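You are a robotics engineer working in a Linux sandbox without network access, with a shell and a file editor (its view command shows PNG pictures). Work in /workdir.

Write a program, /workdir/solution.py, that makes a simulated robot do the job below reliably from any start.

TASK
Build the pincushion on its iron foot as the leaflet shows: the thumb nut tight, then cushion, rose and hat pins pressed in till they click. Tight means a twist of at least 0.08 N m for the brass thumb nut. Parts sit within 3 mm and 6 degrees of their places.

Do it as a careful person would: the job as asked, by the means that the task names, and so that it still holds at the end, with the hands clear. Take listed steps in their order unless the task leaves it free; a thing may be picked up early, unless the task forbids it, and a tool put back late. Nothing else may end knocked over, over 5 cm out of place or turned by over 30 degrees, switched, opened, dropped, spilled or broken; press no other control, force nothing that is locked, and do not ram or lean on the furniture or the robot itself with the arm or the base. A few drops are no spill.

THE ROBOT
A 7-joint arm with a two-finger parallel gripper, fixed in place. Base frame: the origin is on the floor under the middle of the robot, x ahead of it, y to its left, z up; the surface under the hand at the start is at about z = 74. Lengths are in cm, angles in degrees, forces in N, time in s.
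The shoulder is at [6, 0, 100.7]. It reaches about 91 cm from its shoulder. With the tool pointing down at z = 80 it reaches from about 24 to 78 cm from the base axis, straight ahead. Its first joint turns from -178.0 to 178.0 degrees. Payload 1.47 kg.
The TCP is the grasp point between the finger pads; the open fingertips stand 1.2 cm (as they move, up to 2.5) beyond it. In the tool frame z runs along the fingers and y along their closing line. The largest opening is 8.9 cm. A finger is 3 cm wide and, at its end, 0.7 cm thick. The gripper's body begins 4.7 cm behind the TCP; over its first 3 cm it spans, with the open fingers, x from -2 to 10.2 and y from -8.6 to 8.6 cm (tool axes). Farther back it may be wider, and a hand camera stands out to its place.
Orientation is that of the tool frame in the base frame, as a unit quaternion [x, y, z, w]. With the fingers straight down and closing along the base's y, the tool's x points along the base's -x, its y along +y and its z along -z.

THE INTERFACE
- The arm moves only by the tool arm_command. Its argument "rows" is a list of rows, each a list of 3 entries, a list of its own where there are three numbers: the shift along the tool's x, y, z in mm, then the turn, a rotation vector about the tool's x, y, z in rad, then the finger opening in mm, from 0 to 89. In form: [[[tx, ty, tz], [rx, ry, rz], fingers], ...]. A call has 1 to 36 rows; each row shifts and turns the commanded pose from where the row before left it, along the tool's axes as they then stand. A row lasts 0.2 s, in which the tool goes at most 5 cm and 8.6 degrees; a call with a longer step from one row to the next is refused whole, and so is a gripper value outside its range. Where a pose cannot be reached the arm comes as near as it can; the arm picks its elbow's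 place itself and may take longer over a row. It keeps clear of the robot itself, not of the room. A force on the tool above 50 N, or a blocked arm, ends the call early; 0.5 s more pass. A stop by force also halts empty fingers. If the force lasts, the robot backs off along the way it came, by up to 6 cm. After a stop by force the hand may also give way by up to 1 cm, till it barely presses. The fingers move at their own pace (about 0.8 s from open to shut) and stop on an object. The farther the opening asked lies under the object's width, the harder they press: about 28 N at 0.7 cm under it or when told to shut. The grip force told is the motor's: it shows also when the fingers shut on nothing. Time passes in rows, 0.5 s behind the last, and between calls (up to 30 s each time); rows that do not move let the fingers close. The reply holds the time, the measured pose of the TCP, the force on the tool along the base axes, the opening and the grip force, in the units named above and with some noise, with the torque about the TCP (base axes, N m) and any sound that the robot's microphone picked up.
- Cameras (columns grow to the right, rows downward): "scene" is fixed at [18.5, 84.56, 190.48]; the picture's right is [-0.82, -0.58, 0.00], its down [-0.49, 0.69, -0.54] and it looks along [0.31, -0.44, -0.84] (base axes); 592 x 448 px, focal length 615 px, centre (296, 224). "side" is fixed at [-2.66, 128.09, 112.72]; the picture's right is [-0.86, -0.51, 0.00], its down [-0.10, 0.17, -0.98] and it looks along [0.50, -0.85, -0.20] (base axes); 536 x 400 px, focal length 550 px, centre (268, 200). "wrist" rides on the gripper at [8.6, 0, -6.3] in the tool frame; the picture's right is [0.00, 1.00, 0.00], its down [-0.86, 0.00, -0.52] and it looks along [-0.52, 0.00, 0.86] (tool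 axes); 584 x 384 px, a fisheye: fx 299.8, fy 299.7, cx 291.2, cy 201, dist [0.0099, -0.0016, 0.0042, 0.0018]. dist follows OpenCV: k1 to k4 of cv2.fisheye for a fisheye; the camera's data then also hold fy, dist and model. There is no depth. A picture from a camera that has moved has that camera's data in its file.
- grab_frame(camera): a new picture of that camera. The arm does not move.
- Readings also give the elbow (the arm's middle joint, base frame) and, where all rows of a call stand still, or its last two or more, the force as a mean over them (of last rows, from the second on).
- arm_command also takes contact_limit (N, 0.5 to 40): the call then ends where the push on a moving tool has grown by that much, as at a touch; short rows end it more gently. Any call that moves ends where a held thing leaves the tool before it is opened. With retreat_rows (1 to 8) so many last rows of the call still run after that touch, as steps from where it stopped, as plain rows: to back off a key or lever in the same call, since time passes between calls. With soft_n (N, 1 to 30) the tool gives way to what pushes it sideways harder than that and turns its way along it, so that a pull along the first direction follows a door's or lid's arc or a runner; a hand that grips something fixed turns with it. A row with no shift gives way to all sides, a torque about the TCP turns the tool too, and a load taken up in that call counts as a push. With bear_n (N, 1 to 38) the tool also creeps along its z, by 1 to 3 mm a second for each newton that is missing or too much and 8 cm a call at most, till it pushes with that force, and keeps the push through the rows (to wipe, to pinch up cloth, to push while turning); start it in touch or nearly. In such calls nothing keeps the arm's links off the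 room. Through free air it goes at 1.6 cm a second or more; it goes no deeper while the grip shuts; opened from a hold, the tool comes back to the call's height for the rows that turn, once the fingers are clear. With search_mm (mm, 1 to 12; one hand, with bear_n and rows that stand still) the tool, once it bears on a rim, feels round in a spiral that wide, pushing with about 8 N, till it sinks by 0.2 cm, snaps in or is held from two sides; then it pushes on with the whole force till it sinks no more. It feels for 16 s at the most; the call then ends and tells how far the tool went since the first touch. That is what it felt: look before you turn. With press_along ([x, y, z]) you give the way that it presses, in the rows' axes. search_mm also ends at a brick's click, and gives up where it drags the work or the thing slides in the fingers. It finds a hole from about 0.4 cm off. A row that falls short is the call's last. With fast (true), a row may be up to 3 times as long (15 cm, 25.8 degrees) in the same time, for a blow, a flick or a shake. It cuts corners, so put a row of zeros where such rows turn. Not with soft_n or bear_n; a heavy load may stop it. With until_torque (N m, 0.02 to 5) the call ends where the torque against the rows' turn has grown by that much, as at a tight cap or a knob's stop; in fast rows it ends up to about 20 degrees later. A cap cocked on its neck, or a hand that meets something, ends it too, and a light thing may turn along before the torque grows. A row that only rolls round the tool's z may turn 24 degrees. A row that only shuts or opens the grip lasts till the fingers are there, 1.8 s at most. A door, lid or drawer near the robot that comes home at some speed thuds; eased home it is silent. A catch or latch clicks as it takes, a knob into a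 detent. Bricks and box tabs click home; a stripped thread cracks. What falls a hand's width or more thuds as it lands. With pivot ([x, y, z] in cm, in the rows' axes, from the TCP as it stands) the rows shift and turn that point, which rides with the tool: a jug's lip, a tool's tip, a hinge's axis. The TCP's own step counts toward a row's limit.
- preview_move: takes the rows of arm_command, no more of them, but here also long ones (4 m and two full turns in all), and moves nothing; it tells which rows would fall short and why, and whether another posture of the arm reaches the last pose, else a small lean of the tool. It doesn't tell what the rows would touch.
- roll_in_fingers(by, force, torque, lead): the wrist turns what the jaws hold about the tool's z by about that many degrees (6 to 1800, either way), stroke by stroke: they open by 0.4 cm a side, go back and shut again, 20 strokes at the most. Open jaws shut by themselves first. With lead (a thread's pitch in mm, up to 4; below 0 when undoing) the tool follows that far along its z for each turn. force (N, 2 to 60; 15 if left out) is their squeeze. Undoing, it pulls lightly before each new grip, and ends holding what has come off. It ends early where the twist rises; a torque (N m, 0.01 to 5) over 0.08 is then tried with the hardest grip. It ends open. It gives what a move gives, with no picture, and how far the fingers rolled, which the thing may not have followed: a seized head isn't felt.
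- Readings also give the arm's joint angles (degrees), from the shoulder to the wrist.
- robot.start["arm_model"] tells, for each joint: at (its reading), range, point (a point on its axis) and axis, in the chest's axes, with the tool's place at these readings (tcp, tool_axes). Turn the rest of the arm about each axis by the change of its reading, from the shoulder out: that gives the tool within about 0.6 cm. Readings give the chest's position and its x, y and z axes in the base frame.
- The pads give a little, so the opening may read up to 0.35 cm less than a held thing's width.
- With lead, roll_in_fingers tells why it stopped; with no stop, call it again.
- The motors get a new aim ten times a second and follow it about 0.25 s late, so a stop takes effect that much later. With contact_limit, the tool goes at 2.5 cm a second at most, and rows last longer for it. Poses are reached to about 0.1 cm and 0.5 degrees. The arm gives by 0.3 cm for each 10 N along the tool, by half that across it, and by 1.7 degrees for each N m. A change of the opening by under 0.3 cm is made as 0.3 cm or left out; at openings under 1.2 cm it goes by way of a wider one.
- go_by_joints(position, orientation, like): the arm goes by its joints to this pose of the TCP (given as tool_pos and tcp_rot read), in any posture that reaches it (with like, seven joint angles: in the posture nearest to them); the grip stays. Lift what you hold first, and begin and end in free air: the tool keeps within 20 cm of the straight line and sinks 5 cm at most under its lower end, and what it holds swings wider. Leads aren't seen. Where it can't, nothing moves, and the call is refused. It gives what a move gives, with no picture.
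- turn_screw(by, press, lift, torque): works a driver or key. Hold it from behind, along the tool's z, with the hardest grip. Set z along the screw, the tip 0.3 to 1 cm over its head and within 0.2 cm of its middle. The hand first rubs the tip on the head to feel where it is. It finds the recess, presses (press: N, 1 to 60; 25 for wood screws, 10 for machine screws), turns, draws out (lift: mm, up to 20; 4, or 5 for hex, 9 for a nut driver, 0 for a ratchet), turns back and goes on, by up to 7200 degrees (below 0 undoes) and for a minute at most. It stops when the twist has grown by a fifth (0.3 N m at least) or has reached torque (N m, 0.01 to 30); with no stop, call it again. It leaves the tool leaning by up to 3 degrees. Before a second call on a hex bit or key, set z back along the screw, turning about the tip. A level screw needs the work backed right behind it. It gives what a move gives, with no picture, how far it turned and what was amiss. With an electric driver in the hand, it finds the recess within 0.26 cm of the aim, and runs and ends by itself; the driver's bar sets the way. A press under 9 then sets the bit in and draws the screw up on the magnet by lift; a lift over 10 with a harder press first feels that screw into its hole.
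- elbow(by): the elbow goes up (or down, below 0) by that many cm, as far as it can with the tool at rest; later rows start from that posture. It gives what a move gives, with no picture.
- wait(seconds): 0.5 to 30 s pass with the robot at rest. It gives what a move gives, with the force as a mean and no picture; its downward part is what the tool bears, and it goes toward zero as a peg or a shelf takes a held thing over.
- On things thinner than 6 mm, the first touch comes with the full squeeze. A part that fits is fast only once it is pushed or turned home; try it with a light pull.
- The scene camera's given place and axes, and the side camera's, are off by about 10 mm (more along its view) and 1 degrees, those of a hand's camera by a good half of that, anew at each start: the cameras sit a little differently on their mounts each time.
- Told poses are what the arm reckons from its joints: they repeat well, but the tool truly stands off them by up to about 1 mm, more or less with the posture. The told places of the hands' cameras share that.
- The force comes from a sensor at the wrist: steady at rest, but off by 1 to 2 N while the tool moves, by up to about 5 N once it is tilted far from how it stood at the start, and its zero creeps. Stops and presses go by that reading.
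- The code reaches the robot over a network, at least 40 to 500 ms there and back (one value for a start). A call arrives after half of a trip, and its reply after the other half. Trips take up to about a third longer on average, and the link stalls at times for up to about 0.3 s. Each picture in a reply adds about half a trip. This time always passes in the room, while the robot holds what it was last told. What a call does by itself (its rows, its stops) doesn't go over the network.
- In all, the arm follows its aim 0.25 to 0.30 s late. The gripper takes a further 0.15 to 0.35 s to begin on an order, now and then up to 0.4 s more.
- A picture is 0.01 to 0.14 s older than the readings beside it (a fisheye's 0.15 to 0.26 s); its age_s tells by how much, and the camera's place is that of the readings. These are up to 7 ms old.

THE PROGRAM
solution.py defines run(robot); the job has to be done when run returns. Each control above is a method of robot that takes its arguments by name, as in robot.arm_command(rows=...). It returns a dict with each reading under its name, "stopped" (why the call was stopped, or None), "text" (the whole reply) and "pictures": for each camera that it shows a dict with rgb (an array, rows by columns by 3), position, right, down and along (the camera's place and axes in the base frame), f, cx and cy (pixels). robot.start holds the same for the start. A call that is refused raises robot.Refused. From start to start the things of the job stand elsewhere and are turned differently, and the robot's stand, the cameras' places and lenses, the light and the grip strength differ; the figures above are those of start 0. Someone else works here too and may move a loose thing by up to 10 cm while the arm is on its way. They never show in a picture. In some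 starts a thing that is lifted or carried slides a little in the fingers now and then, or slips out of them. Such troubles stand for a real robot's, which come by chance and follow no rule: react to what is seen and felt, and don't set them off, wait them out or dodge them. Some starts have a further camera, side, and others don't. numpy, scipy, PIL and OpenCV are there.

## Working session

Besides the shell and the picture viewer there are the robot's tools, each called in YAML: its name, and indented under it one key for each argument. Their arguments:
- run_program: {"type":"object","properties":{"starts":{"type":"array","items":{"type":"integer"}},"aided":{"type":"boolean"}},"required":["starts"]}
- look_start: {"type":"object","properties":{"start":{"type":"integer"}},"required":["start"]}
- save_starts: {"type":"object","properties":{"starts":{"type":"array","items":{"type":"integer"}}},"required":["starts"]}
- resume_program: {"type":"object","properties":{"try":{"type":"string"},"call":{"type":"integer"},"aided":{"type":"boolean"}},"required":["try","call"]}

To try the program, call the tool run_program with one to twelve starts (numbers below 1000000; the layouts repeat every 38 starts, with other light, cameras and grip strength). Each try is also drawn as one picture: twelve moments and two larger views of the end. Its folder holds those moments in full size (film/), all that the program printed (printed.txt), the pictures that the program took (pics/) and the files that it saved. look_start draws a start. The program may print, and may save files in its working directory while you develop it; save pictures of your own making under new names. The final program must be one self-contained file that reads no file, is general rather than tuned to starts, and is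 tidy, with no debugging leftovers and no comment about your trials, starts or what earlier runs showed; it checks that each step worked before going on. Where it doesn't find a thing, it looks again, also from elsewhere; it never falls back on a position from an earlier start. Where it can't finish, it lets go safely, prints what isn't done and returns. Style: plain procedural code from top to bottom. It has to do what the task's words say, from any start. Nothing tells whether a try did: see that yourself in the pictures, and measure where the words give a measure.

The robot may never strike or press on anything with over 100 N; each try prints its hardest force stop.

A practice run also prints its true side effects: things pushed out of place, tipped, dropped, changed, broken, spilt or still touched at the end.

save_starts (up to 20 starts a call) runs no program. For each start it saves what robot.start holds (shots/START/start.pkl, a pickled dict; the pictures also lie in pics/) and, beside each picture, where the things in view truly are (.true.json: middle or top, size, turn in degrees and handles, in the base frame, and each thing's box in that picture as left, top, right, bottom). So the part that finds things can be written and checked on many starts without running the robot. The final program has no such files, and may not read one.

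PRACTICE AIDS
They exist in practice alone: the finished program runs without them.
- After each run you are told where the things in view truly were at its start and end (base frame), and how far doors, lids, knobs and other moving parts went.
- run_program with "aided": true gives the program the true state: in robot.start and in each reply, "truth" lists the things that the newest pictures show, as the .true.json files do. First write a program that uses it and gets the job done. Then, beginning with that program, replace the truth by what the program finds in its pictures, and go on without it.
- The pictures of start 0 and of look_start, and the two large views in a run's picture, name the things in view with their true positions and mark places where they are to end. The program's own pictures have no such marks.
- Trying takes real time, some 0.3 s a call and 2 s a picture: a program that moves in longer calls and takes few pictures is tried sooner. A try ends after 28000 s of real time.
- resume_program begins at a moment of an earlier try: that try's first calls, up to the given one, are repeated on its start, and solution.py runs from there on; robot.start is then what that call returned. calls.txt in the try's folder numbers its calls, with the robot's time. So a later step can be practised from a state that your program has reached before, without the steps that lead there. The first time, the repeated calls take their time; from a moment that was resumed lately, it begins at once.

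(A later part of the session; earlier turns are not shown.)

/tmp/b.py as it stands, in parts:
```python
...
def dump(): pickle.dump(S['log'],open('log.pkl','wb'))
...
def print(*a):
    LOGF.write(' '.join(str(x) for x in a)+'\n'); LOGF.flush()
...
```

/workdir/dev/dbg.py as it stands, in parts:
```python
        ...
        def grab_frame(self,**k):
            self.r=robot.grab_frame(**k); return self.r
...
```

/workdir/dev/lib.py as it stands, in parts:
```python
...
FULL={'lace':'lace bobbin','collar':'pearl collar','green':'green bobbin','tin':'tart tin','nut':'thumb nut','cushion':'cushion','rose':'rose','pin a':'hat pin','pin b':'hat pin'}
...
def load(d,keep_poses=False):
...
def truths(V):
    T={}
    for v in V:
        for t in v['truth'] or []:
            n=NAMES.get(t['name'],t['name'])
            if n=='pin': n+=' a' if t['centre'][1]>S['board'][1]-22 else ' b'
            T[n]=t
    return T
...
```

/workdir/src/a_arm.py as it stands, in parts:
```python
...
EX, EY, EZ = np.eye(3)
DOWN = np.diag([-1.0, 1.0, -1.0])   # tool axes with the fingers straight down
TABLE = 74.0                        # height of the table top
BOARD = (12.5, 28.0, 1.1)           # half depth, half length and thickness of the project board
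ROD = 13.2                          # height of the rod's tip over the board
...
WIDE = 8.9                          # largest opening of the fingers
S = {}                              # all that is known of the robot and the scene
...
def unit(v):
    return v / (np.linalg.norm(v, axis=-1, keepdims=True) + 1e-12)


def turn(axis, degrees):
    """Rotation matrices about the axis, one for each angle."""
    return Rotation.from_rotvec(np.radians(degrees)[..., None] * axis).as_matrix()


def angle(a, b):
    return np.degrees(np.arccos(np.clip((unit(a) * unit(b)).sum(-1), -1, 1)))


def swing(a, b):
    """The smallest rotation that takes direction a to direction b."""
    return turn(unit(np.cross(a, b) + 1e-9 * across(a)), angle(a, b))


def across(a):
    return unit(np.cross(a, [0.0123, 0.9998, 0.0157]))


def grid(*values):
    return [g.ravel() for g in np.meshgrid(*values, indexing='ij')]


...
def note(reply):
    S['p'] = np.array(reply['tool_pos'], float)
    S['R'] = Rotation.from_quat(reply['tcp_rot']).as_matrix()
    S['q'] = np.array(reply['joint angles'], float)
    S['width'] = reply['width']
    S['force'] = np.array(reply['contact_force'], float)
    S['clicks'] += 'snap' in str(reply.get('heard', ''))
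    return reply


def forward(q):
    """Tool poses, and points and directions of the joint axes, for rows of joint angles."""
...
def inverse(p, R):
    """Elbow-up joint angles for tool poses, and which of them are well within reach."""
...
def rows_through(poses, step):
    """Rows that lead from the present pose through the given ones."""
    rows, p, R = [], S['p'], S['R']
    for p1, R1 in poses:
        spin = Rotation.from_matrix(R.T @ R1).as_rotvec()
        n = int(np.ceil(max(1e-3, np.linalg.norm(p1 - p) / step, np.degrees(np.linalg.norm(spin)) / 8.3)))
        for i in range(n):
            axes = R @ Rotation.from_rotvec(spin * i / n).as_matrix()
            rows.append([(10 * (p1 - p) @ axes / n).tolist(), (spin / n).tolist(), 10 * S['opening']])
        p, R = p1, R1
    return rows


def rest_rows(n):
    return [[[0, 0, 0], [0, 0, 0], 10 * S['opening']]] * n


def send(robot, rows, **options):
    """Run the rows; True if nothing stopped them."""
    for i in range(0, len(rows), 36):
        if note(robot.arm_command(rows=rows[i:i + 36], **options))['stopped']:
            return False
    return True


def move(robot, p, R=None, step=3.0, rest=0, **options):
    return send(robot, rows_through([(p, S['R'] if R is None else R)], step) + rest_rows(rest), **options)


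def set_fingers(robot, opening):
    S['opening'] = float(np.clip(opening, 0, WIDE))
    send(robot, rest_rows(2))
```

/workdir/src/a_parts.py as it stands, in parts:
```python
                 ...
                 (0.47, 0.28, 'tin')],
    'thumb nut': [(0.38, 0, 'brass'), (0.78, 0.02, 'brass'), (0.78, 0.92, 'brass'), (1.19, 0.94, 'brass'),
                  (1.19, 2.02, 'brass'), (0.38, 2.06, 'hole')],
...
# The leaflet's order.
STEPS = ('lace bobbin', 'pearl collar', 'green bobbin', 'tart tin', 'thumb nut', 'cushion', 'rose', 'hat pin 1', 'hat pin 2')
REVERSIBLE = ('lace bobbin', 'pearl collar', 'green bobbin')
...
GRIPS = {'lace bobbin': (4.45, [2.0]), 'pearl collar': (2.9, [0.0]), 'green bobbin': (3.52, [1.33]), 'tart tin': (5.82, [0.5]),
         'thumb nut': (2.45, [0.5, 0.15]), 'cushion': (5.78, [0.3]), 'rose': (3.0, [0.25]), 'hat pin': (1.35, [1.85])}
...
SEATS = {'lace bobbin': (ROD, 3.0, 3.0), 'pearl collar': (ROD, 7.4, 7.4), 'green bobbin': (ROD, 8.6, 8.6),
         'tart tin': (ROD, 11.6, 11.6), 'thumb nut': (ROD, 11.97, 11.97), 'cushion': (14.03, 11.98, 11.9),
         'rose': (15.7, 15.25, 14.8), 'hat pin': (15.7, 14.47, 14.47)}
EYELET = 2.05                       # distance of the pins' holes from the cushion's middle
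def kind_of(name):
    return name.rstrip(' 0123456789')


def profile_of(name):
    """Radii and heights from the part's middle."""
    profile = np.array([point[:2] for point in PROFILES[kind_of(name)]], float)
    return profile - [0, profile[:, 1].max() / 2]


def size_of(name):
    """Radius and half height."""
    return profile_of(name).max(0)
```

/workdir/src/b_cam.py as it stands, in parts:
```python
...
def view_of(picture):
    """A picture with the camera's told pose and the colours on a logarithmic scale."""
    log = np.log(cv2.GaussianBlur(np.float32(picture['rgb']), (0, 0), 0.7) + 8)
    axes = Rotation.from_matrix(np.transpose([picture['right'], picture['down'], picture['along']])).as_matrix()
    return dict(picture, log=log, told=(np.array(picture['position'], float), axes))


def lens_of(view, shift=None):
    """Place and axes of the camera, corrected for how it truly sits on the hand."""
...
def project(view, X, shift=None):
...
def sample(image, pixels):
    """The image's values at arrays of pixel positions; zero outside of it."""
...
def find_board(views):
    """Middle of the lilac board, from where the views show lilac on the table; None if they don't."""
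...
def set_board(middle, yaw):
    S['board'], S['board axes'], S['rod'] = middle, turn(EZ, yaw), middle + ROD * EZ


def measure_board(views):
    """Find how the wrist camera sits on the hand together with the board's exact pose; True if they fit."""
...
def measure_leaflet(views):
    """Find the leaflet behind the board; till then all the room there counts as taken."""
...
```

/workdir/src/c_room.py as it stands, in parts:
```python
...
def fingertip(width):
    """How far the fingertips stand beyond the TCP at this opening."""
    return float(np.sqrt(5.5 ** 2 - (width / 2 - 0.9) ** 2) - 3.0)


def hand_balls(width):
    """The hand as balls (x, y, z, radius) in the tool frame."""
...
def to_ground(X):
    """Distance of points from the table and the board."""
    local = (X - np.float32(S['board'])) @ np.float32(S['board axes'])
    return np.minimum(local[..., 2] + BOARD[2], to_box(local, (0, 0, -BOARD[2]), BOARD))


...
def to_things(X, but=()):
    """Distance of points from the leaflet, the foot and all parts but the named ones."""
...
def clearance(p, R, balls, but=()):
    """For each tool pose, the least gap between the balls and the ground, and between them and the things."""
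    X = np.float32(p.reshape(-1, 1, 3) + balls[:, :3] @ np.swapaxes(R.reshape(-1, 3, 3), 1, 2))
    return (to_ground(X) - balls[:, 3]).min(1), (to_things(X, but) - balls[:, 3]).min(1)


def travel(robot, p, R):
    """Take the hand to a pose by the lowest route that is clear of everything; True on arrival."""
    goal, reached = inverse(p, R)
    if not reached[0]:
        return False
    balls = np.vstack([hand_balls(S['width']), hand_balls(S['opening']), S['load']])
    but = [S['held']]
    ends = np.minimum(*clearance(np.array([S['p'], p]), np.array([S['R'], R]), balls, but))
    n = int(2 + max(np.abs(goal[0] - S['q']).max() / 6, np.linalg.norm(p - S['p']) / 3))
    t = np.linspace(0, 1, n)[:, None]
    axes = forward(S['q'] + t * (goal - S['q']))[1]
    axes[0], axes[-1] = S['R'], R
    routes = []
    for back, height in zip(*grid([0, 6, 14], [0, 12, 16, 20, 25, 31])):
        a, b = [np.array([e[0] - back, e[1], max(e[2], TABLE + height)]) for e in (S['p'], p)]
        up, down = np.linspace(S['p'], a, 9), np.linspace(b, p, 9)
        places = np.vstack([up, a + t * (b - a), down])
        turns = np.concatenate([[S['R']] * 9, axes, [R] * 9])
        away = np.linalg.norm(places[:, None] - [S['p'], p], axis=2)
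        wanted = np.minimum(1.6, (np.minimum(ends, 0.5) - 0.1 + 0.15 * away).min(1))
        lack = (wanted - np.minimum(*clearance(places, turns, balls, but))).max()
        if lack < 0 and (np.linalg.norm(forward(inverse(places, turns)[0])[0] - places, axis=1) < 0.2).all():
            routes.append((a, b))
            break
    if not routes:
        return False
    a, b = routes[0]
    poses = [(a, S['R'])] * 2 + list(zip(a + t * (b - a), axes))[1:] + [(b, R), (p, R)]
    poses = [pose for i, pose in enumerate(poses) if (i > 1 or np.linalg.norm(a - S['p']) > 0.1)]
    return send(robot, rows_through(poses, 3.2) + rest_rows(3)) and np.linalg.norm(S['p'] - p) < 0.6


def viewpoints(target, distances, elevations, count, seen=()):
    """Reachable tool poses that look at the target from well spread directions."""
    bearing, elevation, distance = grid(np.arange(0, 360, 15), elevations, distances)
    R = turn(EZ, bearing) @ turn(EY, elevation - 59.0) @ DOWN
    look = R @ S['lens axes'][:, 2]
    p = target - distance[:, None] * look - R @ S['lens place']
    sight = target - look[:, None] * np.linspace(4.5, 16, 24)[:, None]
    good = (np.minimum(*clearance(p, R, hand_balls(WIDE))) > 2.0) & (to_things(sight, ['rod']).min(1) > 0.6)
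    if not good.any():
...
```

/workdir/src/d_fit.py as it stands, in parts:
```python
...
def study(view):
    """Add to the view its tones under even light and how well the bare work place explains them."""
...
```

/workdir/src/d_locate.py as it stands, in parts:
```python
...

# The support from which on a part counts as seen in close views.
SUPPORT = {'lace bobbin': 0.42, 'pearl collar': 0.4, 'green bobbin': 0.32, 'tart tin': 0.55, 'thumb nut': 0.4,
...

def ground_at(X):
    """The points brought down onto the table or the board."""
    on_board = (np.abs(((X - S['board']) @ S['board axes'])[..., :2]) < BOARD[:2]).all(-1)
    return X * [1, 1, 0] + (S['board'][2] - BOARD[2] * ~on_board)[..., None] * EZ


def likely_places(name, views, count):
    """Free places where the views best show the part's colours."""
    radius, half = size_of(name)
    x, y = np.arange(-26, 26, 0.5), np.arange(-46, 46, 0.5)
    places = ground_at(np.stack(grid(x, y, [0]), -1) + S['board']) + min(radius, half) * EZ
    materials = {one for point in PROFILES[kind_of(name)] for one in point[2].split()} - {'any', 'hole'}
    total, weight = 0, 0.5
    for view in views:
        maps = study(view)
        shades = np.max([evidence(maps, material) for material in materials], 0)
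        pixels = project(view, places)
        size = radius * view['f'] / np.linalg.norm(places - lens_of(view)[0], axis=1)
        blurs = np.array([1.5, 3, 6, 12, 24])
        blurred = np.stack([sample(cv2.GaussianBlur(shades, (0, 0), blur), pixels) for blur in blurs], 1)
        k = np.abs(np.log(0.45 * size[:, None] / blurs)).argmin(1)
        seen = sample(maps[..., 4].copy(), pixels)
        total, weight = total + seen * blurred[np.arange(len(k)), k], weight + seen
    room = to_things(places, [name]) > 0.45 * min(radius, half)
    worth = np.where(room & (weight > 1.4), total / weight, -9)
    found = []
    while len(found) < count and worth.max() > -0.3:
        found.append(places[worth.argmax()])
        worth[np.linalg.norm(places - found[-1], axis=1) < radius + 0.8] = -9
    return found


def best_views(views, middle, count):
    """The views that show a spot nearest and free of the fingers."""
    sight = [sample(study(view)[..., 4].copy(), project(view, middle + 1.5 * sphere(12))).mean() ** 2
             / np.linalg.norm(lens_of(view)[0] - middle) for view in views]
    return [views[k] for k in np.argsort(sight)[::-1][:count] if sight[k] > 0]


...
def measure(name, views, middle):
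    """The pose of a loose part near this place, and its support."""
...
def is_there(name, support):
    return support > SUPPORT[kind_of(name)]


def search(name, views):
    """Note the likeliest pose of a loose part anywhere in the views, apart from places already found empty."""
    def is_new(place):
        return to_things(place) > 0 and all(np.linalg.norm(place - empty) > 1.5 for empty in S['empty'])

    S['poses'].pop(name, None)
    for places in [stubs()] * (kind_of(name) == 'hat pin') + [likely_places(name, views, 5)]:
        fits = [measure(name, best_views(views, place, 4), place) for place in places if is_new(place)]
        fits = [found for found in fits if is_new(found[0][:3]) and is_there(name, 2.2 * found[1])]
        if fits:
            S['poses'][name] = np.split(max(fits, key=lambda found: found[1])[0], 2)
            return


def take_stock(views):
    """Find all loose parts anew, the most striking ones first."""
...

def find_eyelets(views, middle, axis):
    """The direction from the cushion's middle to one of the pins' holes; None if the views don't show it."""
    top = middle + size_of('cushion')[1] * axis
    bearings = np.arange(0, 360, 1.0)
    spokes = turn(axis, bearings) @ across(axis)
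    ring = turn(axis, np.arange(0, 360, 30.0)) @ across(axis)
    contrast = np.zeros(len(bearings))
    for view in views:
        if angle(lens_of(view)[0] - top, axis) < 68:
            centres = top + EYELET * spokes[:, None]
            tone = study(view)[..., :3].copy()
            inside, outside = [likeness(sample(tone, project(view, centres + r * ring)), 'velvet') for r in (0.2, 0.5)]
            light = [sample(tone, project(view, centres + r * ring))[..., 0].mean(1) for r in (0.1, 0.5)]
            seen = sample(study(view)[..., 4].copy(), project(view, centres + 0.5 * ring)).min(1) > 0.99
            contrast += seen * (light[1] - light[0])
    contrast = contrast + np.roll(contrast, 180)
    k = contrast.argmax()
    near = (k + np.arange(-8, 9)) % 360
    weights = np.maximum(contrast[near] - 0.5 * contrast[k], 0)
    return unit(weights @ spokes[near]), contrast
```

View /tmp/a.png

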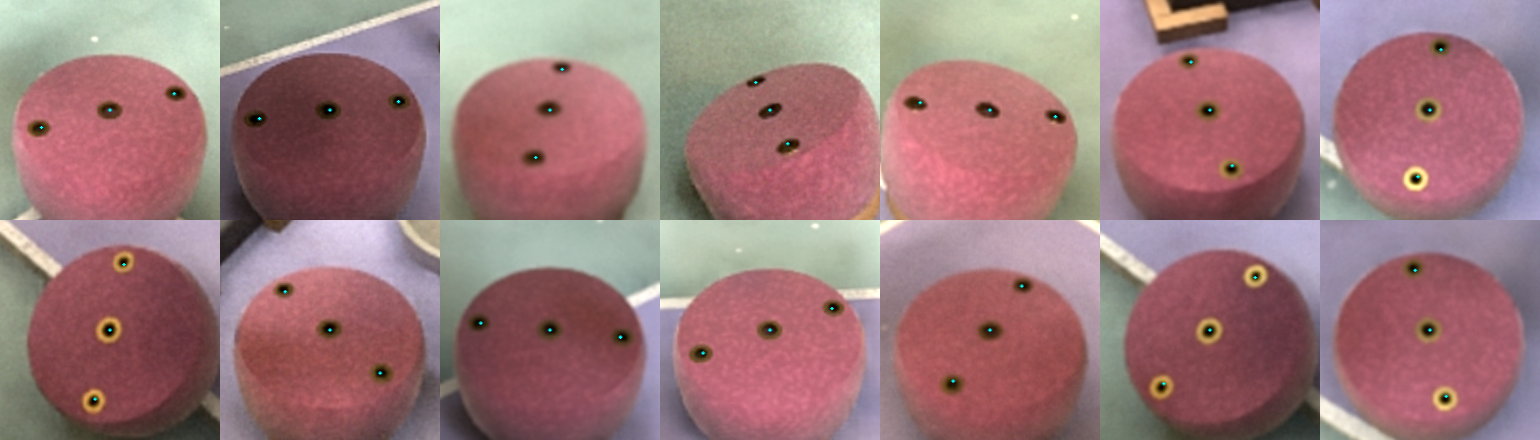

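```bash
cd /workdir; python3 - <<'E'
s=open('src/d_locate.py').read()
a=s.index("def find_eyelets")
s=s[:a]+'''def find_eyelets(views, middle, axis):
    """The direction from the cushion's middle to one of the pins' holes; None if the views don't show them."""
    top = middle + size_of('cushion')[1] * axis
    spokes = turn(axis, np.arange(360.0)) @ across(axis)
    rings = top + EYELET * spokes[:, None] + np.array([0.1, 0.5])[:, None, None, None] * spokes[::30]
    contrast = np.zeros(360)
    for view in views:
        if angle(lens_of(view)[0] - top, axis) < 68:
            light, free = np.moveaxis(sample(study(view)[..., [0, 4]].copy(), project(view, rings)), -1, 0)
            contrast += (free.min((0, 2)) > 0.99) * (light[1] - light[0]).mean(1)
    contrast += np.roll(contrast, 180)
    near = (contrast.argmax() + np.arange(-8, 9)) % 360
    if contrast.max() < 0.3:
        return None
    return unit(np.maximum(contrast[near] - 0.5 * contrast.max(), 0) @ spokes[near])

'''
open('src/d_locate.py','w').write(s)

s=open('src/a_arm.py').read()
s=s.replace("""    S['force'] = np.array(reply['contact_force'], float)
""","""    S['torque'] = np.array(reply['wrist_torque'], float)
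""")
open('src/a_arm.py','w').write(s)

s=open('src/c_room.py').read()
a=s.index("def travel(")
s=s[:a]+'''def travel(robot, p, R):
    """Take the hand to a pose by the lowest route that is well clear of everything; True on arrival."""
    goal, reached = inverse(p, R)
    if not reached[0]:
        return False
    balls = np.vstack([hand_balls(S['width']), hand_balls(S['opening']), S['load']])
    ends = np.array(clearance(np.array([S['p'], p]), np.array([S['R'], R]), balls))
    n = int(2 + max(np.abs(goal[0] - S['q']).max() / 6, np.linalg.norm(p - S['p']) / 3))
    t = np.linspace(0, 1, n)[:, None]
    axes = forward(S['q'] + t * (goal - S['q']))[1]
    axes[0], axes[-1] = S['R'], R
    turns = np.concatenate([[S['R']] * 9, axes, [R] * 9])
    for back, height in zip(*grid([0, 6, 14], [0, 10, 13, 16, 20, 25, 31])):
        a, b = [np.array([end[0] - back, end[1], max(end[2], TABLE + height)]) for end in (S['p'], p)]
        places = np.vstack([np.linspace(S['p'], a, 9), a + t * (b - a), np.linspace(b, p, 9)])
        away = np.linalg.norm(places[:, None] - [S['p'], p], axis=2)
        gaps = clearance(places, turns, balls)
        clear = (gaps[0] > np.minimum(4.8, (ends[0] - 0.3 + 0.5 * away).min(1))).all()
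        clear &= (gaps[1] > np.minimum(1.6, (np.minimum(ends[1], 0.5) - 0.1 + 0.15 * away).min(1))).all()
        if clear and (np.linalg.norm(forward(inverse(places, turns)[0])[0] - places, axis=1) < 0.2).all():
            poses = [(a, S['R'])] + list(zip(a + t * (b - a), axes))[1:] + [(p, R)]
            return send(robot, rows_through(poses, 3.2) + rest_rows(3)) and np.linalg.norm(S['p'] - p) < 0.6
    return False


def viewpoints(target, distances, elevations, count):
    """Reachable tool poses that look at the target from well spread directions."""
    bearing, elevation, distance = grid(np.arange(0, 360, 15) + S['dice'].uniform(0, 15), elevations, distances)
    R = turn(EZ, bearing) @ turn(EY, elevation - 59.0) @ DOWN
    look = R @ S['lens axes'][:, 2]
    p = target - distance[:, None] * look - R @ S['lens place']
    ground, things = clearance(p, R, hand_balls(WIDE))
    good = (ground > 4.8) & (things > 2.0)
    good &= to_things(target - look[:, None] * np.linspace(4.5, 13, 18)[:, None], ['rod']).min(1) > 0.6
    if not good.any():
        return []
    p, R, look, distance = p[good], R[good], look[good], distance[good]
    q, good = inverse(p, R)
    chosen, last = [], S['q']
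    while len(chosen) < count and good.any():
        spread = np.min([np.minimum(angle(look, look[k]), 55) for k in chosen], 0) if chosen else 0
        worth = spread - 0.04 * np.abs(q - last).sum(1) - 1.5 * distance - 0.3 * np.abs(q[:, 4])
        chosen.append(np.argmax(np.where(good, worth, -np.inf)))
        good &= angle(look, look[chosen[-1]]) > 12
        last = q[chosen[-1]]
    chosen.sort(key=lambda k: q[k, 6] * -np.sign(S['q'][6]))
    return [(p[k], R[k]) for k in chosen]

'''
open('src/c_room.py','w').write(s)

s=open('src/a_arm.py').read()
s=s.replace("""        n = int(np.ceil(max(1e-3, np.linalg.norm(p1 - p) / step, np.degrees(np.linalg.norm(spin)) / 8.3)))
""","""        n = int(np.ceil(max(np.linalg.norm(p1 - p) / step, np.degrees(np.linalg.norm(spin)) / 8.3) - 1e-6))
""")
open('src/a_arm.py','w').write(s)
E
cat > src/e_survey.py <<'E'

# ---------------------------------------------------------------- looking round

def look_round(robot, target, distances, elevations, count):
    """Pictures of the target from several sides."""
    return [look(robot) for p, R in viewpoints(target, distances, elevations, count) if travel(robot, p, R)]


def survey(robot):
    """Pictures that show the whole work place, each spot from several sides."""
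    set_fingers(robot, WIDE)
    return [view for along in (0, 18, -18)
            for view in look_round(robot, S['board'] + [-1, along, 0], [33, 37], [55, 70, 85], 3)]


def settle_arm(robot, p, R):
    """Go by joints to a pose in free air, so that the arm takes its elbow-up posture."""
    like = inverse(p, R)[0][0]
    note(robot.go_by_joints(position=p.tolist(), orientation=Rotation.from_matrix(R).as_quat().tolist(), like=like.tolist()))


def begin(robot):
    """Take in the first readings; gives the first pictures."""
    start = robot.start
    S.update({'arm': start['arm_model'], 'chest': np.array(start['chest position'], float), 'clicks': 0, 'opening': WIDE,
              'held': None, 'load': np.zeros((0, 4)), 'poses': {}, 'done': [], 'empty': [], 'lens shift': np.zeros(6),
              'drawings': {}, 'dice': np.random.default_rng(0)})
    note(start)
    views = [dict(view_of(picture), width=S['width'], p=S['p'], R=S['R']) for picture in start['pictures'].values()]
    place, axes = next(view['told'] for view in views if 'dist' in view)
    S['lens place'], S['lens axes'] = (place - S['p']) @ S['R'], S['R'].T @ axes
    return views


def learn_work_place(robot, views):
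    """Find the board, the leaflet and the parts; True if the board was found."""
    for bearing in (0, 30, -30, 0):
        middle = find_board(views)
        if middle is None:
            settle_arm(robot, turn(EZ, float(bearing)) @ [40, 0, TABLE + 36], turn(EZ, bearing + 180.0) @ DOWN)
            views = views + [look(robot), view_of(robot.grab_frame(camera='scene')['pictures']['scene'])]
            continue
        set_board(middle, 0.0)
        S['leaflet'], S['leaflet axes'], S['leaflet reach'] = middle + [BOARD[0], 0, -BOARD[2]], np.eye(3), 60.0
        settle_arm(robot, np.array([0.7 * middle[0], 0.7 * middle[1], TABLE + 32]), turn(EZ, 90.0) @ DOWN)
        views = survey(robot)
        middle = find_board(views)
        if middle is not None:
            set_board(middle, 0.0)
            if measure_board(views):
                measure_leaflet(views)
                take_stock(views)
                return True
    return False


def find(robot, name):
    """Measure a loose part from close by; where it isn't, look for it anew. True if it was found."""
    S['empty'] = []
    for _ in range(5):
        if name in S['poses']:
            middle = S['poses'][name][0]
            set_fingers(robot, WIDE)
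            views = look_round(robot, middle, [14, 17, 20, 24, 29], [35, 50, 65, 80], 4)
            pose, support = measure(name, views, middle)
            if np.linalg.norm(pose[:3] - middle) > 1:
                pose, support = measure(name, views, pose[:3])
            if is_there(name, support) and np.linalg.norm(pose[:3] - middle) < 3:
                S['poses'][name] = np.split(pose, 2)
                return True
            S['empty'].append(middle)
        take_stock(survey(robot))
    return False

E
cat > src/f_grasp.py <<'E'

# ---------------------------------------------------------------- choosing a grasp

def seat_of(name, level=2):
    """The part's middle when its lower end is at one of its three heights."""
    aside = {'hat pin 1': EYELET, 'hat pin 2': -EYELET}.get(name, 0) * S['eyelets']
    return S['rod'] + aside + (SEATS[kind_of(name)][level] + size_of(name)[1] - ROD) * EZ


def grips_of(name):
    """Ways to hold a part: the hand's pitch against it, its middle and axis in the tool frame, and their worth."""
    width, heights = GRIPS[kind_of(name)]
    pitch, aside, depth, height = grid(np.arange(-180, 180, 10.0), [0, -0.4, 0.4, -0.8, 0.8, -1.1, 1.1],
                                       [0.3, 0.42, 0.55, 0.7, 0.85, 1.0, 1.3, 1.8], heights)
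    axes = turn(EY, -pitch) @ -EZ
    middles = np.stack([aside, 0 * aside, fingertip(width) - depth], 1) - height[:, None] * axes
    margin = np.minimum(depth, 1.5 - np.abs(aside))
    worth = 2.5 * np.log(np.minimum(margin, 1.1)) + 0.1 * depth - 0.3 * np.abs(aside) + 0.5 * (height - heights[0])
    return pitch, middles, axes, worth


def hand_gaps(p, R, widths, but=()):
    """For tool poses, the least gaps to the ground and to the things while the fingers go between these widths."""
    fingers = [balls[balls[:, 2] > -7] for balls in map(hand_balls, widths[1:])]
    return clearance(p, R, np.vstack([hand_balls(widths[0])] + fingers), but)


def poses_for(name, middle, grip, lean=0.0):
    """Tool poses, all round, that bring a part held in this grip to a place, with its axis leaning as asked."""
    upright = turn(EY, np.degrees(np.arctan2(grip[1][0], -grip[1][2]))) @ DOWN
    R = turn(EZ, np.arange(0, 360, 15.0)) @ turn(EY, lean) @ swing(upright @ grip[1], EZ) @ upright
    return middle - R @ grip[0], R


def mountable(name, pitch, middles):
    """Which grips leave the hand clear of the stack and the ground when the part is put in its place."""
    width, good = GRIPS[kind_of(name)][0], np.zeros(len(pitch), bool)
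    loose = [other for other in S['poses'] if other not in S['done']]
    chosen = np.flatnonzero(np.abs(pitch - 25) < 76 if name != 'thumb nut' else pitch == 0)
    for bearing in (0.0, 180.0, 90.0, -90.0):
        chosen = chosen[~good[chosen]]
        R = turn(EZ, bearing + 180) @ turn(EY, pitch[chosen]) @ DOWN
        p = seat_of(name, 1) - np.einsum('nij,nj->ni', R, middles[chosen])
        if len(p):
            ground, things = hand_gaps(p, R, (width + 0.8, width), loose)
            good[chosen] = (ground > 0.5) & (things > 0.09)
    return good


def grasps(name, middle, axis, pitch, middles, worth):
    """The best reachable grasps of a loose part among these grips: grip's number, tool pose and opening."""
    width = GRIPS[kind_of(name)][0]
    spokes = turn(axis, np.arange(0, 360, 10.0)) @ unit(np.cross(np.cross(axis, EZ + 1e-3 * EX), axis))
    frames = np.stack([spokes, np.cross(axis, spokes), 0 * spokes + axis], -1)
    pitches, number = np.unique(pitch, return_inverse=True)
    R = frames[:, None] @ turn(EY, pitches) @ DOWN
    q, reachable = np.zeros(R.shape[:2] + (7,)), angle(R[..., 2], -EZ) < 72
    if not reachable.any():
        return
    q[reachable], reachable[reachable] = inverse(middle - 2 * R[reachable][..., 2], R[reachable])
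    side, k = np.nonzero(reachable[:, number])
    strain = 0.003 * np.abs(q[..., 6]) + 0.006 * np.abs(q[..., 4]) + 0.015 * angle(R[..., 2], -EZ)
    R, worth = R[side, number[k]], worth[k] - strain[side, number[k]]
    p = middle - np.einsum('nij,nj->ni', R, middles[k])
    tips = np.array([(x, y * (width / 2 + 0.7), fingertip(width)) for x in (-1.5, 1.5) for y in (-1, 1)])
    order = np.flatnonzero(to_ground(p[:, None] + tips @ np.swapaxes(R, 1, 2)).min(1) > 0.12)
    order = order[np.argsort(-worth[order])]
    for play, least in ((1.6, 0.35), (0.9, 0.12)):
        for batch in np.array_split(order, len(order) // 400 + 1):
            if len(batch):
                ground, things = hand_gaps(p[batch], R[batch], (width + play, width), [name])
                good = np.flatnonzero((ground > 0.12) & (things > least))
                for i in batch[good[np.argsort(-worth[batch[good]] - 1.2 * np.minimum(things[good], 1.2))]][:3]:
                    if inverse(np.array([p[i], p[i] - 4 * R[i, :, 2], p[i] + 4 * EZ]), R[[i, i, i]])[1].all():
                        yield k[i], p[i], R[i], width + play


def best_pose(p, R, width, but=(), rise=4.0):
    """Of several tool poses the one that is clear, in reach also from above, and handiest; None if none is."""
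    q, good = inverse(p, R)
    ground, things = hand_gaps(p, R, (width + 0.8, width), but)
    good &= inverse(p + rise * EZ, R)[1] & (ground > 0.1) & (things > -0.1)
    worth = np.minimum(things, 2) - 0.004 * np.abs(q - S['q']).sum(1) - 0.01 * np.abs(q[:, 4]) - 0.004 * np.abs(q[:, 6])
    k = np.argmax(np.where(good, worth, -np.inf))
    return (p[k], R[k]) if good[k] else None


def free_spots(name):
    """Flat places with the most room round them, where a part can be put down."""
    spots = ground_at(np.stack(grid(np.arange(-20, 9, 1.5), np.arange(-30, 31, 1.5), [0]), -1) + S['board'])
    edge = np.abs((np.abs((spots - S['board']) @ S['board axes'])[:, :2] - BOARD[:2]).max(1))
    worth = np.minimum(np.minimum(to_things(spots + EZ, [name]), 2 * edge), 10)
    worth -= 0.15 * np.abs(np.linalg.norm(spots[:, :2], axis=1) - 56) + 2 * (spots[:, 2] < S['board'][2] - 0.5)
    found = []
    for _ in range(3):
        found.append(spots[worth.argmax()])
        worth[np.linalg.norm(spots - found[-1], axis=1) < 8] = -np.inf
    return found


def put_down_pose(name, grip, lean):
    """A tool pose that stands the held part on a free spot at this lean, so that it can be taken again."""
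    width, corners = GRIPS[kind_of(name)][0], profile_of(name)
    height = (corners[:, 0] * abs(np.sin(np.radians(lean))) - corners[:, 1] * np.cos(np.radians(lean))).max()
    for spot in free_spots(name):
        p, R = poses_for(name, spot + height * EZ, grip, lean)
        if abs(lean) > 45:
            heading = unit(R @ grip[1] * [1, 1, 0])
            again = turn(EZ, np.degrees(np.arctan2(heading[:, 1], heading[:, 0]))) @ turn(EY, 60.0) @ DOWN
            behind = spot + 2.2 * EZ - 2 * again[..., 2]
            good = inverse(behind, again)[1] & (clearance(behind, again, hand_balls(width), [name])[1] > 1)
            p, R = p[good], R[good]
        pose = best_pose(p, R, width, [name]) if len(p) else None
        if pose:
            return pose
    return None


def plan_grasp(name):
    """A grasp from which the part can be mounted, or else put down nearer to upright.

    Gives the grip, the tool pose, the opening and the lean to put it down at (None to mount it); None if there is none.
    """
    middle, axis = S['poses'][name]
    ends = [axis]
    if name in REVERSIBLE:
        outward = (middle - S['board']) / BOARD * [1, 1, 0]
        axis = axis * np.sign(axis @ (EZ + 0.3 * unit(outward ** 5)))
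        ends = [axis, -axis]
    pitch, middles, axes, worth = grips_of(name)
    direct = mountable(name, pitch, middles)
    for lean in (None, 0, 15, -15, 38, -38, 70, -70, 90, -90, 105, -105):
        tilt = (pitch + (lean or 0) + 180) % 360 - 180
        chosen = np.flatnonzero(direct if lean is None else np.abs(tilt - 15) < 56)
        if lean is not None:
            corners = profile_of(name)
            height = (corners[:, 0] * abs(np.sin(np.radians(lean))) - corners[:, 1] * np.cos(np.radians(lean))).max()
            R = turn(EY, tilt[chosen]) @ DOWN
            balls = hand_balls(GRIPS[kind_of(name)][0])
            low = (balls[:, :3] @ R[:, 2].T - balls[:, 3:]).min(0) - (R[:, 2] * middles[chosen]).sum(1)
            chosen = chosen[low + height > 0.15]
        for end in ends:
            found = grasps(name, middle, end, pitch[chosen], middles[chosen], (worth - 0.02 * np.abs(tilt))[chosen])
            for _, (k, p, R, opening) in zip(range(6), found):
                grip = middles[chosen[k]], axes[chosen[k]]
                if (mounting_pose(name, grip) if lean is None else put_down_pose(name, grip, float(lean))):
                    return grip, p, R, opening, lean
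    return None


def mounting_pose(name, grip, eyelets=None):
    """A tool pose with the held part where it is let go; eyelets is the direction of the cushion's holes in the hand."""
    p, R = poses_for(name, seat_of(name, 1), grip)
    if eyelets is not None:
        bearing = R[0] @ eyelets @ S['board axes']
        R = turn(EZ, np.degrees(np.arctan2(bearing[0], bearing[1])) + np.array([0, 180.0])) @ R[0]
        p = seat_of(name, 1) - R @ grip[0]
    rise = SEATS[kind_of(name)][0] - SEATS[kind_of(name)][1] + 2
    return best_pose(p, R, GRIPS[kind_of(name)][0], [name], rise)

E
cat > src/g_job.py <<'E'

# ---------------------------------------------------------------- handling the parts

def hold(name, grip):
    """Note the part in the hand: its middle and axis in the tool frame."""
    radius, half = size_of(name)
    rim = radius * turn(grip[1], np.arange(0, 360, 30.0)) @ across(grip[1])
    points = np.vstack([grip[0] + end * grip[1] + np.vstack([rim, 0 * EZ]) for end in (-half, 0, half)])
    S.update(held=name, grip=grip, load=np.c_[points, np.zeros(len(points))])
    S['poses'].pop(name, None)


def holds(name):
    return abs(S['width'] - GRIPS[kind_of(name)][0]) < 0.45


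def let_go(robot):
    """Open the fingers a little and draw the hand back."""
    R = S['R']
    if S['held'] and holds(S['held']):
        S['poses'][S['held']] = S['p'] + R @ S['grip'][0], R @ S['grip'][1]
    S.update(held=None, load=np.zeros((0, 4)))
    set_fingers(robot, max(S['opening'], S['width'] + 0.9))
    move(robot, S['p'] - 1.0 * R[:, 2] + 0.3 * EZ, R, step=0.5)
    move(robot, S['p'] + 5 * unit(EZ - R[:, 2]), R, step=1.5)


def pick_up(robot, name, grip, p, R, opening):
    """Take a loose part by the planned grasp and lift it; True if it is in the hand."""
    set_fingers(robot, opening)
    if not travel(robot, p - 4 * R[:, 2], R):
        return False
    known = np.concatenate(S['poses'][name])
    pose, support = fit(name, [look(robot)], known, np.r_[0.15 * R.T * [[0.5], [1], [0.5]] @ np.eye(3, 6), np.zeros((3, 6))])
    aside = (pose - known)[:3] @ R[:, 1]
    if not is_there(name, 1.2 * support) or abs(aside) > 0.35:
        return False
    p = p + aside * R[:, 1]
    move(robot, p - 0.8 * R[:, 2], R, step=0.5, contact_limit=3) and move(robot, p, R, step=0.2, rest=2, contact_limit=3)
    if np.linalg.norm(S['p'] - p) < 0.25:
        set_fingers(robot, GRIPS[kind_of(name)][0] - (0.9 if name == 'rose' else 1.35))
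        send(robot, rest_rows(2))
        if holds(name):
            hold(name, grip)
            move(robot, p + 1.5 * EZ, R, step=0.4) and move(robot, p + 4 * EZ, R, step=1.2)
            if holds(name):
                return True
    S['opening'] = opening
    let_go(robot)
    return False


def see_grip(robot, name):
    """Measure how the part truly sits in the fingers; gives the picture, or None if it isn't there."""
    view = look(robot)
    p, R = view['p'], view['R']
    middle, axis = S['grip']
    spread = np.zeros((6, 6))
    spread[:3, :3] = R.T * [[0.3], [0.08], [0.3]]
    spread[3, 3:] = R @ np.cross(EY, axis) * 0.15
    pose, support = fit(name, [view], np.r_[p + R @ middle, R @ axis], spread)
    if angle(pose[3:], R @ axis) < (15 if name == 'rose' else 2.5):
        spread[3] = 0
        pose, support = fit(name, [view], np.r_[pose[:3], R @ axis], 0.4 * spread)
    if not holds(name):
        return None
    if is_there(name, 1.5 * support):
        hold(name, ((pose[:3] - p) @ R * [1, 0, 1], unit(pose[3:] @ R * [1, 0, 1])))
    return view


def put_down(robot, name, lean):
    """Set the held part down on a free spot."""
    for _ in range(2):
        pose = put_down_pose(name, S['grip'], float(lean))
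        if pose and travel(robot, pose[0] + 3 * EZ, pose[1]):
            see_grip(robot, name)
    if pose and holds(name):
        move(robot, pose[0] + 0.7 * EZ, pose[1], step=0.4, contact_limit=3)
        move(robot, pose[0] - 0.5 * EZ, pose[1], step=0.08, contact_limit=1.5)
    let_go(robot)


def spiral(pitch, reach):
    """Level offsets that cover a disc evenly, the nearest first."""
    i, j = grid(np.arange(-8, 9), np.arange(-8, 9))
    offsets = pitch * np.stack([i + j / 2, j * 0.75 ** 0.5, 0 * i], 1)
    size = np.linalg.norm(offsets, axis=1)
    order = np.argsort(size + 1e-3 * np.arctan2(offsets[:, 1], offsets[:, 0]))
    return offsets[order[size[order] <= reach]]


def feed_in(robot, name, rim, R, depth, reach):
    """Feel with light touches for the spot where the held part sinks past a rim; True once it has.

    rim is the tool's position at which the part would touch the rim.
    """
    tried = []
    for offset in spiral(0.17, reach):
        move(robot, rim + offset + 0.4 * EZ, R, step=0.4, rest=2)
        move(robot, rim + offset - depth * EZ, R, step=0.08, contact_limit=2)
        if not holds(name):
            return False
        sunk = rim[2] - S['p'][2]
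        if sunk > depth - 0.12:
            return True
        tried.append((sunk, offset))
        move(robot, S['p'] * [1, 1, 0] + (rim[2] + 0.4) * EZ, R, step=0.4)
        sunk, offset = max(tried, key=lambda touch: touch[0])
        if len(tried) > 2 and sunk - np.median([touch[0] for touch in tried]) > 0.28:
            move(robot, rim + offset + 0.4 * EZ, R, step=0.4, rest=2)
            move(robot, rim + offset - depth * EZ, R, step=0.08, contact_limit=2)
            if rim[2] - S['p'][2] > sunk - 0.1:
                return holds(name)
            tried = [touch for touch in tried if touch[0] < sunk]
            move(robot, S['p'] * [1, 1, 0] + (rim[2] + 0.4) * EZ, R, step=0.4)
    return False


def slide_down(robot, name, height, R):
    """Guide the held part down till the tool is at this height, working it free where it catches; True if it gets there."""
    line = S['p'] * [1, 1, 0]
    for offset in spiral(0.07, 0.2):
        move(robot, line + offset + S['p'][2] * EZ, R, step=0.2)
        if S['p'][2] < height + 0.8 or move(robot, line + offset + (height + 0.6) * EZ, R, step=0.3, contact_limit=3):
            move(robot, line + offset + (height - 0.3) * EZ, R, step=0.1, contact_limit=3)
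        if not holds(name) or S['p'][2] < height + 0.25:
            return holds(name)
        move(robot, S['p'] + 0.25 * EZ, R, step=0.25)
    return False


def press(robot, forces, **options):
    """Push straight down, harder step by step, till it clicks; then ease off. True if it clicked."""
    clicks, down = S['clicks'], (-EZ @ S['R']).tolist()
    for force in forces:
        if S['clicks'] == clicks:
            send(robot, rest_rows(8), bear_n=force, press_along=down, **options)
    send(robot, rest_rows(8), bear_n=1, press_along=down, **options)
    return S['clicks'] > clicks


def screw_down(robot, height):
    """Run the nut down its thread and tighten it; True if the twist rose with the tool at this height."""
    for _ in range(7):
        set_fingers(robot, GRIPS['thumb nut'][0] - 1.35)
        if not holds('thumb nut'):
            return False
        reply = note(robot.roll_in_fingers(by=1800, force=20, torque=TWIST, lead=1.25))
        S['opening'] = S['width']
        if reply['stopped'] and 'twist' in reply['stopped']:
            return abs(S['p'][2] - height) < 0.3
    return False


def mount(robot, name):
    """Bring the held part to its place and let it go there; True if all felt right."""
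    kind = kind_of(name)
    rim, release, _ = SEATS[kind]
    eyelets, clicks = None, S['clicks']
    for _ in range(4):
        pose = mounting_pose(name, S['grip'], eyelets)
        if not pose:
            return False
        p, R = pose
        over = p + (rim - release + 1.8) * EZ
        if np.linalg.norm(S['p'] - over) < 1 and angle(S['R'].T, R.T).max() < 5:
            break
        view = travel(robot, over, R) and see_grip(robot, name)
        if not holds(name):
            return False
        if view and name == 'cushion':
            eyelets = find_eyelets([view], view['p'] + view['R'] @ S['grip'][0], view['R'] @ S['grip'][1])
            eyelets = None if eyelets is None else eyelets @ view['R']
    else:
        return False
    depth = {'thumb nut': 0.5, 'rose': 0.45, 'hat pin': 0.6}.get(kind, 0.8)
    if not feed_in(robot, name, p + (rim - release) * EZ, R, depth, 0.7 if name == 'rose' else 0.46):
        return False
    if kind == 'thumb nut':
        send(robot, [[[0, 0, 0], [0, 0, -0.1 * np.sign(S['q'][6])], 10 * S['opening']]] * 6, bear_n=4)
        good = screw_down(robot, p[2])
    elif kind == 'hat pin':
        good = S['clicks'] > clicks or press(robot, (6, 9, 12, 16, 20), soft_n=1)
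    else:
        good = kind == 'rose' or slide_down(robot, name, p[2], R)
    if good or kind == 'thumb nut':
        let_go(robot)
    return good


def press_from_above(robot, name):
    """Press the part at the top of the stack home with the shut fingertips; True if it clicked."""
    top = seat_of(name) + (size_of(name)[1] + fingertip(0)) * EZ
    p, R = best_pose(*poses_for(name, top, (0 * EZ, -EZ)), 0, [name])
    set_fingers(robot, 0)
    if not travel(robot, p + 1.5 * EZ, R):
        return False
    move(robot, p - 0.3 * EZ, R, step=0.1, contact_limit=2)
    forces = (16, 22, 26, 30, 35) if name == 'cushion' else (6, 9, 12, 16, 20, 25, 30)
    clicked = abs(S['p'][2] - p[2]) < 0.6 and press(robot, forces)
    move(robot, S['p'] + 3 * EZ, R, step=1)
    return clicked


def sits_right(robot, name):
    """Look at a part in its place; True if it is there. The rod's place is refined by it."""
    seat = seat_of(name)
    S['poses'][name] = seat, EZ
    set_fingers(robot, WIDE)
    views = look_round(robot, seat, [14, 17, 20], [35, 50, 65], 3)
    pose, support = fit(name, views, np.r_[seat, EZ], np.diag([0.2, 0.2, 0.2, 0, 0, 0]))
    if not is_there(name, 1.3 * support) or np.linalg.norm(pose[:3] - seat) > 0.5:
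        return False
    if name in STEPS[:6]:
        S['rod'] = S['rod'] + (pose[:3] - seat) * [1, 1, 0] * (1 if name == 'cushion' else 0.6)
    if name == 'cushion':
        eyelets = find_eyelets(views, pose[:3], EZ)
        if eyelets is None or abs(eyelets @ S['board axes'][:, 0]) > np.sin(np.radians(3.5)):
            return False
        S['eyelets'] = eyelets * np.sign(eyelets[1])
    return True


def do_step(robot, name):
    """Find a part, take it and mount it, again where something goes amiss; True once it sits right."""
    for _ in range(9):
        if not find(robot, name):
            return False
        plan = plan_grasp(name)
        if not plan or not pick_up(robot, name, *plan[:4]):
            continue
        clicks = S['clicks']
        if plan[4] is not None:
            put_down(robot, name, plan[4])
        elif mount(robot, name):
            if sits_right(robot, name):
                if name not in ('cushion', 'rose') or S['clicks'] > clicks or press_from_above(robot, name):
                    return True
        elif S['held']:
            if holds(name):
                move(robot, S['p'] + (SEATS[kind_of(name)][0] + S['board'][2] + 2 - (S['p'] + S['load'][:, :3] @ S['R'].T)[:, 2].min()) * EZ, step=0.4)
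                put_down(robot, name, 0)
            else:
                let_go(robot)
    return False


def run(robot):
    if learn_work_place(robot, begin(robot)):
        S['eyelets'] = S['board axes'][:, 1]
        for name in STEPS:
            if not do_step(robot, name):
                break
            S['done'].append(name)
    left = [name for name in STEPS if name not in S['done']]
    print('Not done: ' + ', '.join(left) if left else 'The pincushion is built.')
E
sed -i "s/^EYELET = 2.05 .*/&\nTWIST = 0.15                        # the thumb nut's tightening torque in N m/" src/a_parts.py
cat > dev/evalplan.py <<'E'
exec(open('/workdir/dev/lib.py').read())
import time
from multiprocessing import Pool
cv2.setNumThreads(1)
def job(d):
    V=load(d); S.update(done=[],empty=[],eyelets=EY); out=[d[9:]]
    f=d+'/stock.pkl'
    try: S['poses']=pickle.load(open(f,'rb'))
    except Exception:
        take_stock([v for v in V if v['tag']=='survey'])
        for n in ['lace','collar','green','tin','nut','cushion','rose']:
            k=FULL[n]; S['poses'][k]=np.split(measure(k,[v for v in V if v['tag']==n],S['poses'][k][0])[0],2)
        pickle.dump(S['poses'],open(f,'wb'))
    for n in STEPS:
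        t0=time.time(); pl=plan_grasp(n); tl=angle(S['poses'][n][1],EZ)
        if not pl: out.append(f'{n[:5]} t{tl:.0f} NONE')
        else:
            g,p,R,o,lean=pl; th=np.degrees(np.arctan2(g[1][0],-g[1][2])); c=g[0]+GRIPS[kind_of(n)][1][0]*g[1]
            out.append(f'{n[:4]}'+(f' t{tl:.0f}' if tl>1 else '')+(f' p{th:.0f} T{angle(R[:,2],-EZ):.0f}' if abs(th)+tl>1 else '')+(f' x{c[0]:.1f}' if abs(c[0])>.05 else '')+f' d{fingertip(GRIPS[kind_of(n)][0])-c[2]:.2f}'+(' narrow' if o-GRIPS[kind_of(n)][0]<1 else '')+(f' LEAN{lean}' if lean is not None else '')+(f' {time.time()-t0:.0f}s' if time.time()-t0>2.5 else ''))
        S['poses'][n]=(seat_of(n),EZ); S['done'].append(n)
    return ' | '.join(out)
if __name__=='__main__':
    with Pool(2) as P:
        for r in P.map(job,sorted(glob.glob(sys.argv[1]))): print(r)
E
time python3 dev/evalplan.py 'runs/01[23]_*'
```

```text
multiprocessing.pool.RemoteTraceback: 
"""
Traceback (most recent call last):
  File "/workdir/dev/evalplan.py", line 8, in job
    try: S['poses']=pickle.load(open(f,'rb'))
                                ~~~~^^^^^^^^
FileNotFoundError: [Errno 2] No such file or directory: 'runs/013_start72/stock.pkl'

During handling of the above exception, another exception occurred:

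Traceback (most recent call last):
  File "/workdir/dev/evalplan.py", line 12, in job
    k=FULL[n]; S['poses'][k]=np.split(measure(k,[v for v in V if v['tag']==n],S['poses'][k][0])[0],2)
                                                                              ~~~~~~~~~~^^^
KeyError: 'rose'
"""

The above exception was the direct cause of the following exception:

Traceback (most recent call last):
  File "/workdir/dev/evalplan.py", line 24, in <module>
    for r in P.map(job,sorted(glob.glob(sys.argv[1]))): print(r)
             ~~~~~^^^^^^^^^^^^^^^^^^^^^^^^^^^^^^^^^^^^
KeyError: 'rose'

real	3m45.826s
user	6m59.439s
sys	0m1.534s
```

```bash
cd /workdir; cat > /tmp/l.py <<'E'
exec(open('/workdir/dev/lib.py').read())
V=load('runs/013_start72'); S.update(done=[],empty=[]); W=[v for v in V if v['tag']=='survey']; c=np.array(truths(W)['rose']['centre'])
take_stock(W); print(c,{k:v[0] for k,v in S['poses'].items()})
for p in likely_places('rose',W,5):
    print(p,to_things(p),measure('rose',best_views(W,p,4),p))
print(measure('rose',best_views(W,c,4),c))
E
python3 /tmp/l.py
```

```text
[42.5 14.3 75. ] {'cushion': array([45.79,  7.1 , 76.58]), 'lace bobbin': array([64.58, 39.18, 77.27]), 'tart tin': array([65.52,  5.93, 75.67]), 'green bobbin': array([70.66, 30.35, 76.58]), 'thumb nut': array([67.43, -0.8 , 76.05]), 'pearl collar': array([54.96, 43.97, 75.69]), 'hat pin 1': array([53.97, -6.4 , 78.36]), 'hat pin 2': array([53.99, -1.58, 78.37])}
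[64.   41.94 76.19] 0.5203759950254723 (array([64.19, 39.94, 76.5 , -0.24, -0.11,  0.96]), np.float64(0.2831644319540564))
[73.   29.94 75.09] 0.5854971691365576 (array([70.1 , 30.31, 76.17,  0.43,  0.32, -0.84]), np.float64(0.19631264476279206))
[66.5  41.44 76.19] 0.6658019492592975 (array([63.61, 39.73, 76.5 , -0.11, -0.01,  0.99]), np.float64(0.3026109337119575))
[43.   13.94 75.09] 4.59374091608686 (array([42.66, 14.25, 75.16,  0.61, -0.23, -0.76]), np.float64(-0.010419604496434387))
[67.5  38.94 76.19] 0.6301566093067357 (array([64.17, 39.94, 76.49, -0.3 , -0.06,  0.95]), np.float64(0.29123909860021013))
(array([42.65, 14.25, 75.16,  0.6 , -0.23, -0.76]), np.float64(-0.009893605329986378))
```

```bash
cd /workdir; python3 - <<'E'
s=open('src/d_locate.py').read()
a=s.index("# The support from which"); b=s.index("def ground_at")
s=s[:a]+"""# The support by the pictures from which on a place is worth a closer look, and from which on the part counts as seen there.
SUPPORT = {'lace bobbin': (0.15, 0.42), 'pearl collar': (0.15, 0.4), 'green bobbin': (0.12, 0.32), 'tart tin': (0.25, 0.55),
           'thumb nut': (0.12, 0.4), 'cushion': (0.2, 0.48), 'rose': (-0.12, 0.12), 'hat pin': (0.07, 0.19)}


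"""+s[b:]
s=s.replace("return support > SUPPORT[kind_of(name)]","return support > SUPPORT[kind_of(name)][1]")
s=s.replace("is_there(name, 2.2 * found[1])","found[1] > SUPPORT[kind_of(name)][0]")
s=s.replace("> 0.45 * min(radius, half)","> 0.75 * min(radius, half)")
open('src/d_locate.py','w').write(s)
E
time python3 dev/evalplan.py 'runs/01[23]_*'
```

```text
start43 | lace t90 p90 T0 d1.80 | pear x-1.1 d0.42 | gree d1.80 | tart d0.85 | thum x-0.8 d0.55 | cush x-0.4 d1.00 | rose t35 p-40 T13 x1.1 d0.42 | hat  d1.80 | hat  d1.80
start63 | lace p20 T20 x0.4 d1.80 | pearl t0 NONE | gree d1.80 | tart d0.85 | thum d0.55 | cush d1.00 | rose d0.70 | hat  d1.30 | hat  d1.80
start40 | lace d0.85 | pear d0.42 | gree d1.80 | tart d0.85 | thum t179 p170 T11 x-0.7 d-0.04 LEAN-105 | cush d1.00 | rose d0.70 | hat  d1.30 | hat  d1.80
start41 | lace d0.85 | pear d0.42 | gree t21 p20 T1 d1.80 | tart d0.85 | thum d0.55 | cush t26 p20 T20 x-0.8 d0.70 | rose t6 p0 T6 d0.70 | hat  t3 p0 T3 d1.30 | hat  d1.80
start42 | lace t22 p20 T2 x0.4 d1.80 | pear x0.8 d0.30 LEAN0 | gree d1.80 | tart d0.85 | thum d0.55 | cush t19 p10 T13 d1.30 | rose d0.70 | hat  d1.80 | hat  d1.80
start47 | lace t122 p80 T24 x0.4 d1.00 | pear d0.42 | gree d1.80 | tart d0.85 | thum d0.55 | cush d1.00 | rose t38 p-40 T2 x0.8 d0.42 | hat  d1.80 | hat  d1.80
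start49 | lace d0.85 | pear d0.42 | gree t90 p90 T0 d1.30 | tart d0.85 | thum d0.55 | cush d1.00 | rose d0.70 | hat  d1.80 | hat  d1.80
start50 | lace p20 T20 x0.4 d1.80 | pear d0.42 | gree t24 p-20 T4 x-0.4 d1.80 | tart d0.85 | thum d0.55 | cush t27 p-20 T8 x-0.4 d1.00 | rose x0.8 d0.70 | hat  d1.80 | hat  d1.80
start53 | lace d0.85 | pear t42 p70 T29 x-1.1 d0.42 | gree d1.80 | tart d1.00 | thum d0.55 | cush d1.00 | rose x0.4 d0.70 | hat  d1.80 | hat  d1.80
start54 | lace d0.85 | pear x0.4 d0.42 | gree p10 T10 d1.80 | tart d0.85 | thum t68 p100 T32 x-0.4 d0.70 LEAN-38 | cush d1.00 | rose t36 p0 T36 x0.8 d0.70 | hat  d1.30 | hat  d1.80
start58 | lace d0.85 | pear d0.42 | gree d1.80 | tart d0.85 | thum t89 p-90 T10 x-0.4 d0.55 LEAN70 | cush d1.00 | rose d0.70 | hat  t2 p0 T2 d1.30 | hat  d1.80
start60 | lace d0.85 | pear d0.42 | gree d1.80 | tart d0.85 | thumb t178 NONE | cush d1.00 | rose d0.70 | hat  d1.80 | hat  d1.80
start72 | lace d0.85 | pear d0.30 | gree d1.80 | tart d0.85 | thum d0.55 | cush t23 p-20 T3 d1.00 | rose t160 p-110 T50 x-1.1 d0.42 LEAN90 | hat  t2 p0 T2 d1.30 | hat  t1 p0 T1 d1.80
start74 | lace d0.85 | pear p10 T10 x-0.8 d0.30 | gree t90 p100 T10 d1.30 | tart d0.85 | thum t68 p90 T22 x-0.4 d0.70 LEAN-38 | cush d1.00 | rose d0.70 | hat  d1.30 | hat  d1.80
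real	1m29.409s
user	1m47.773s
sys	0m2.057s
```

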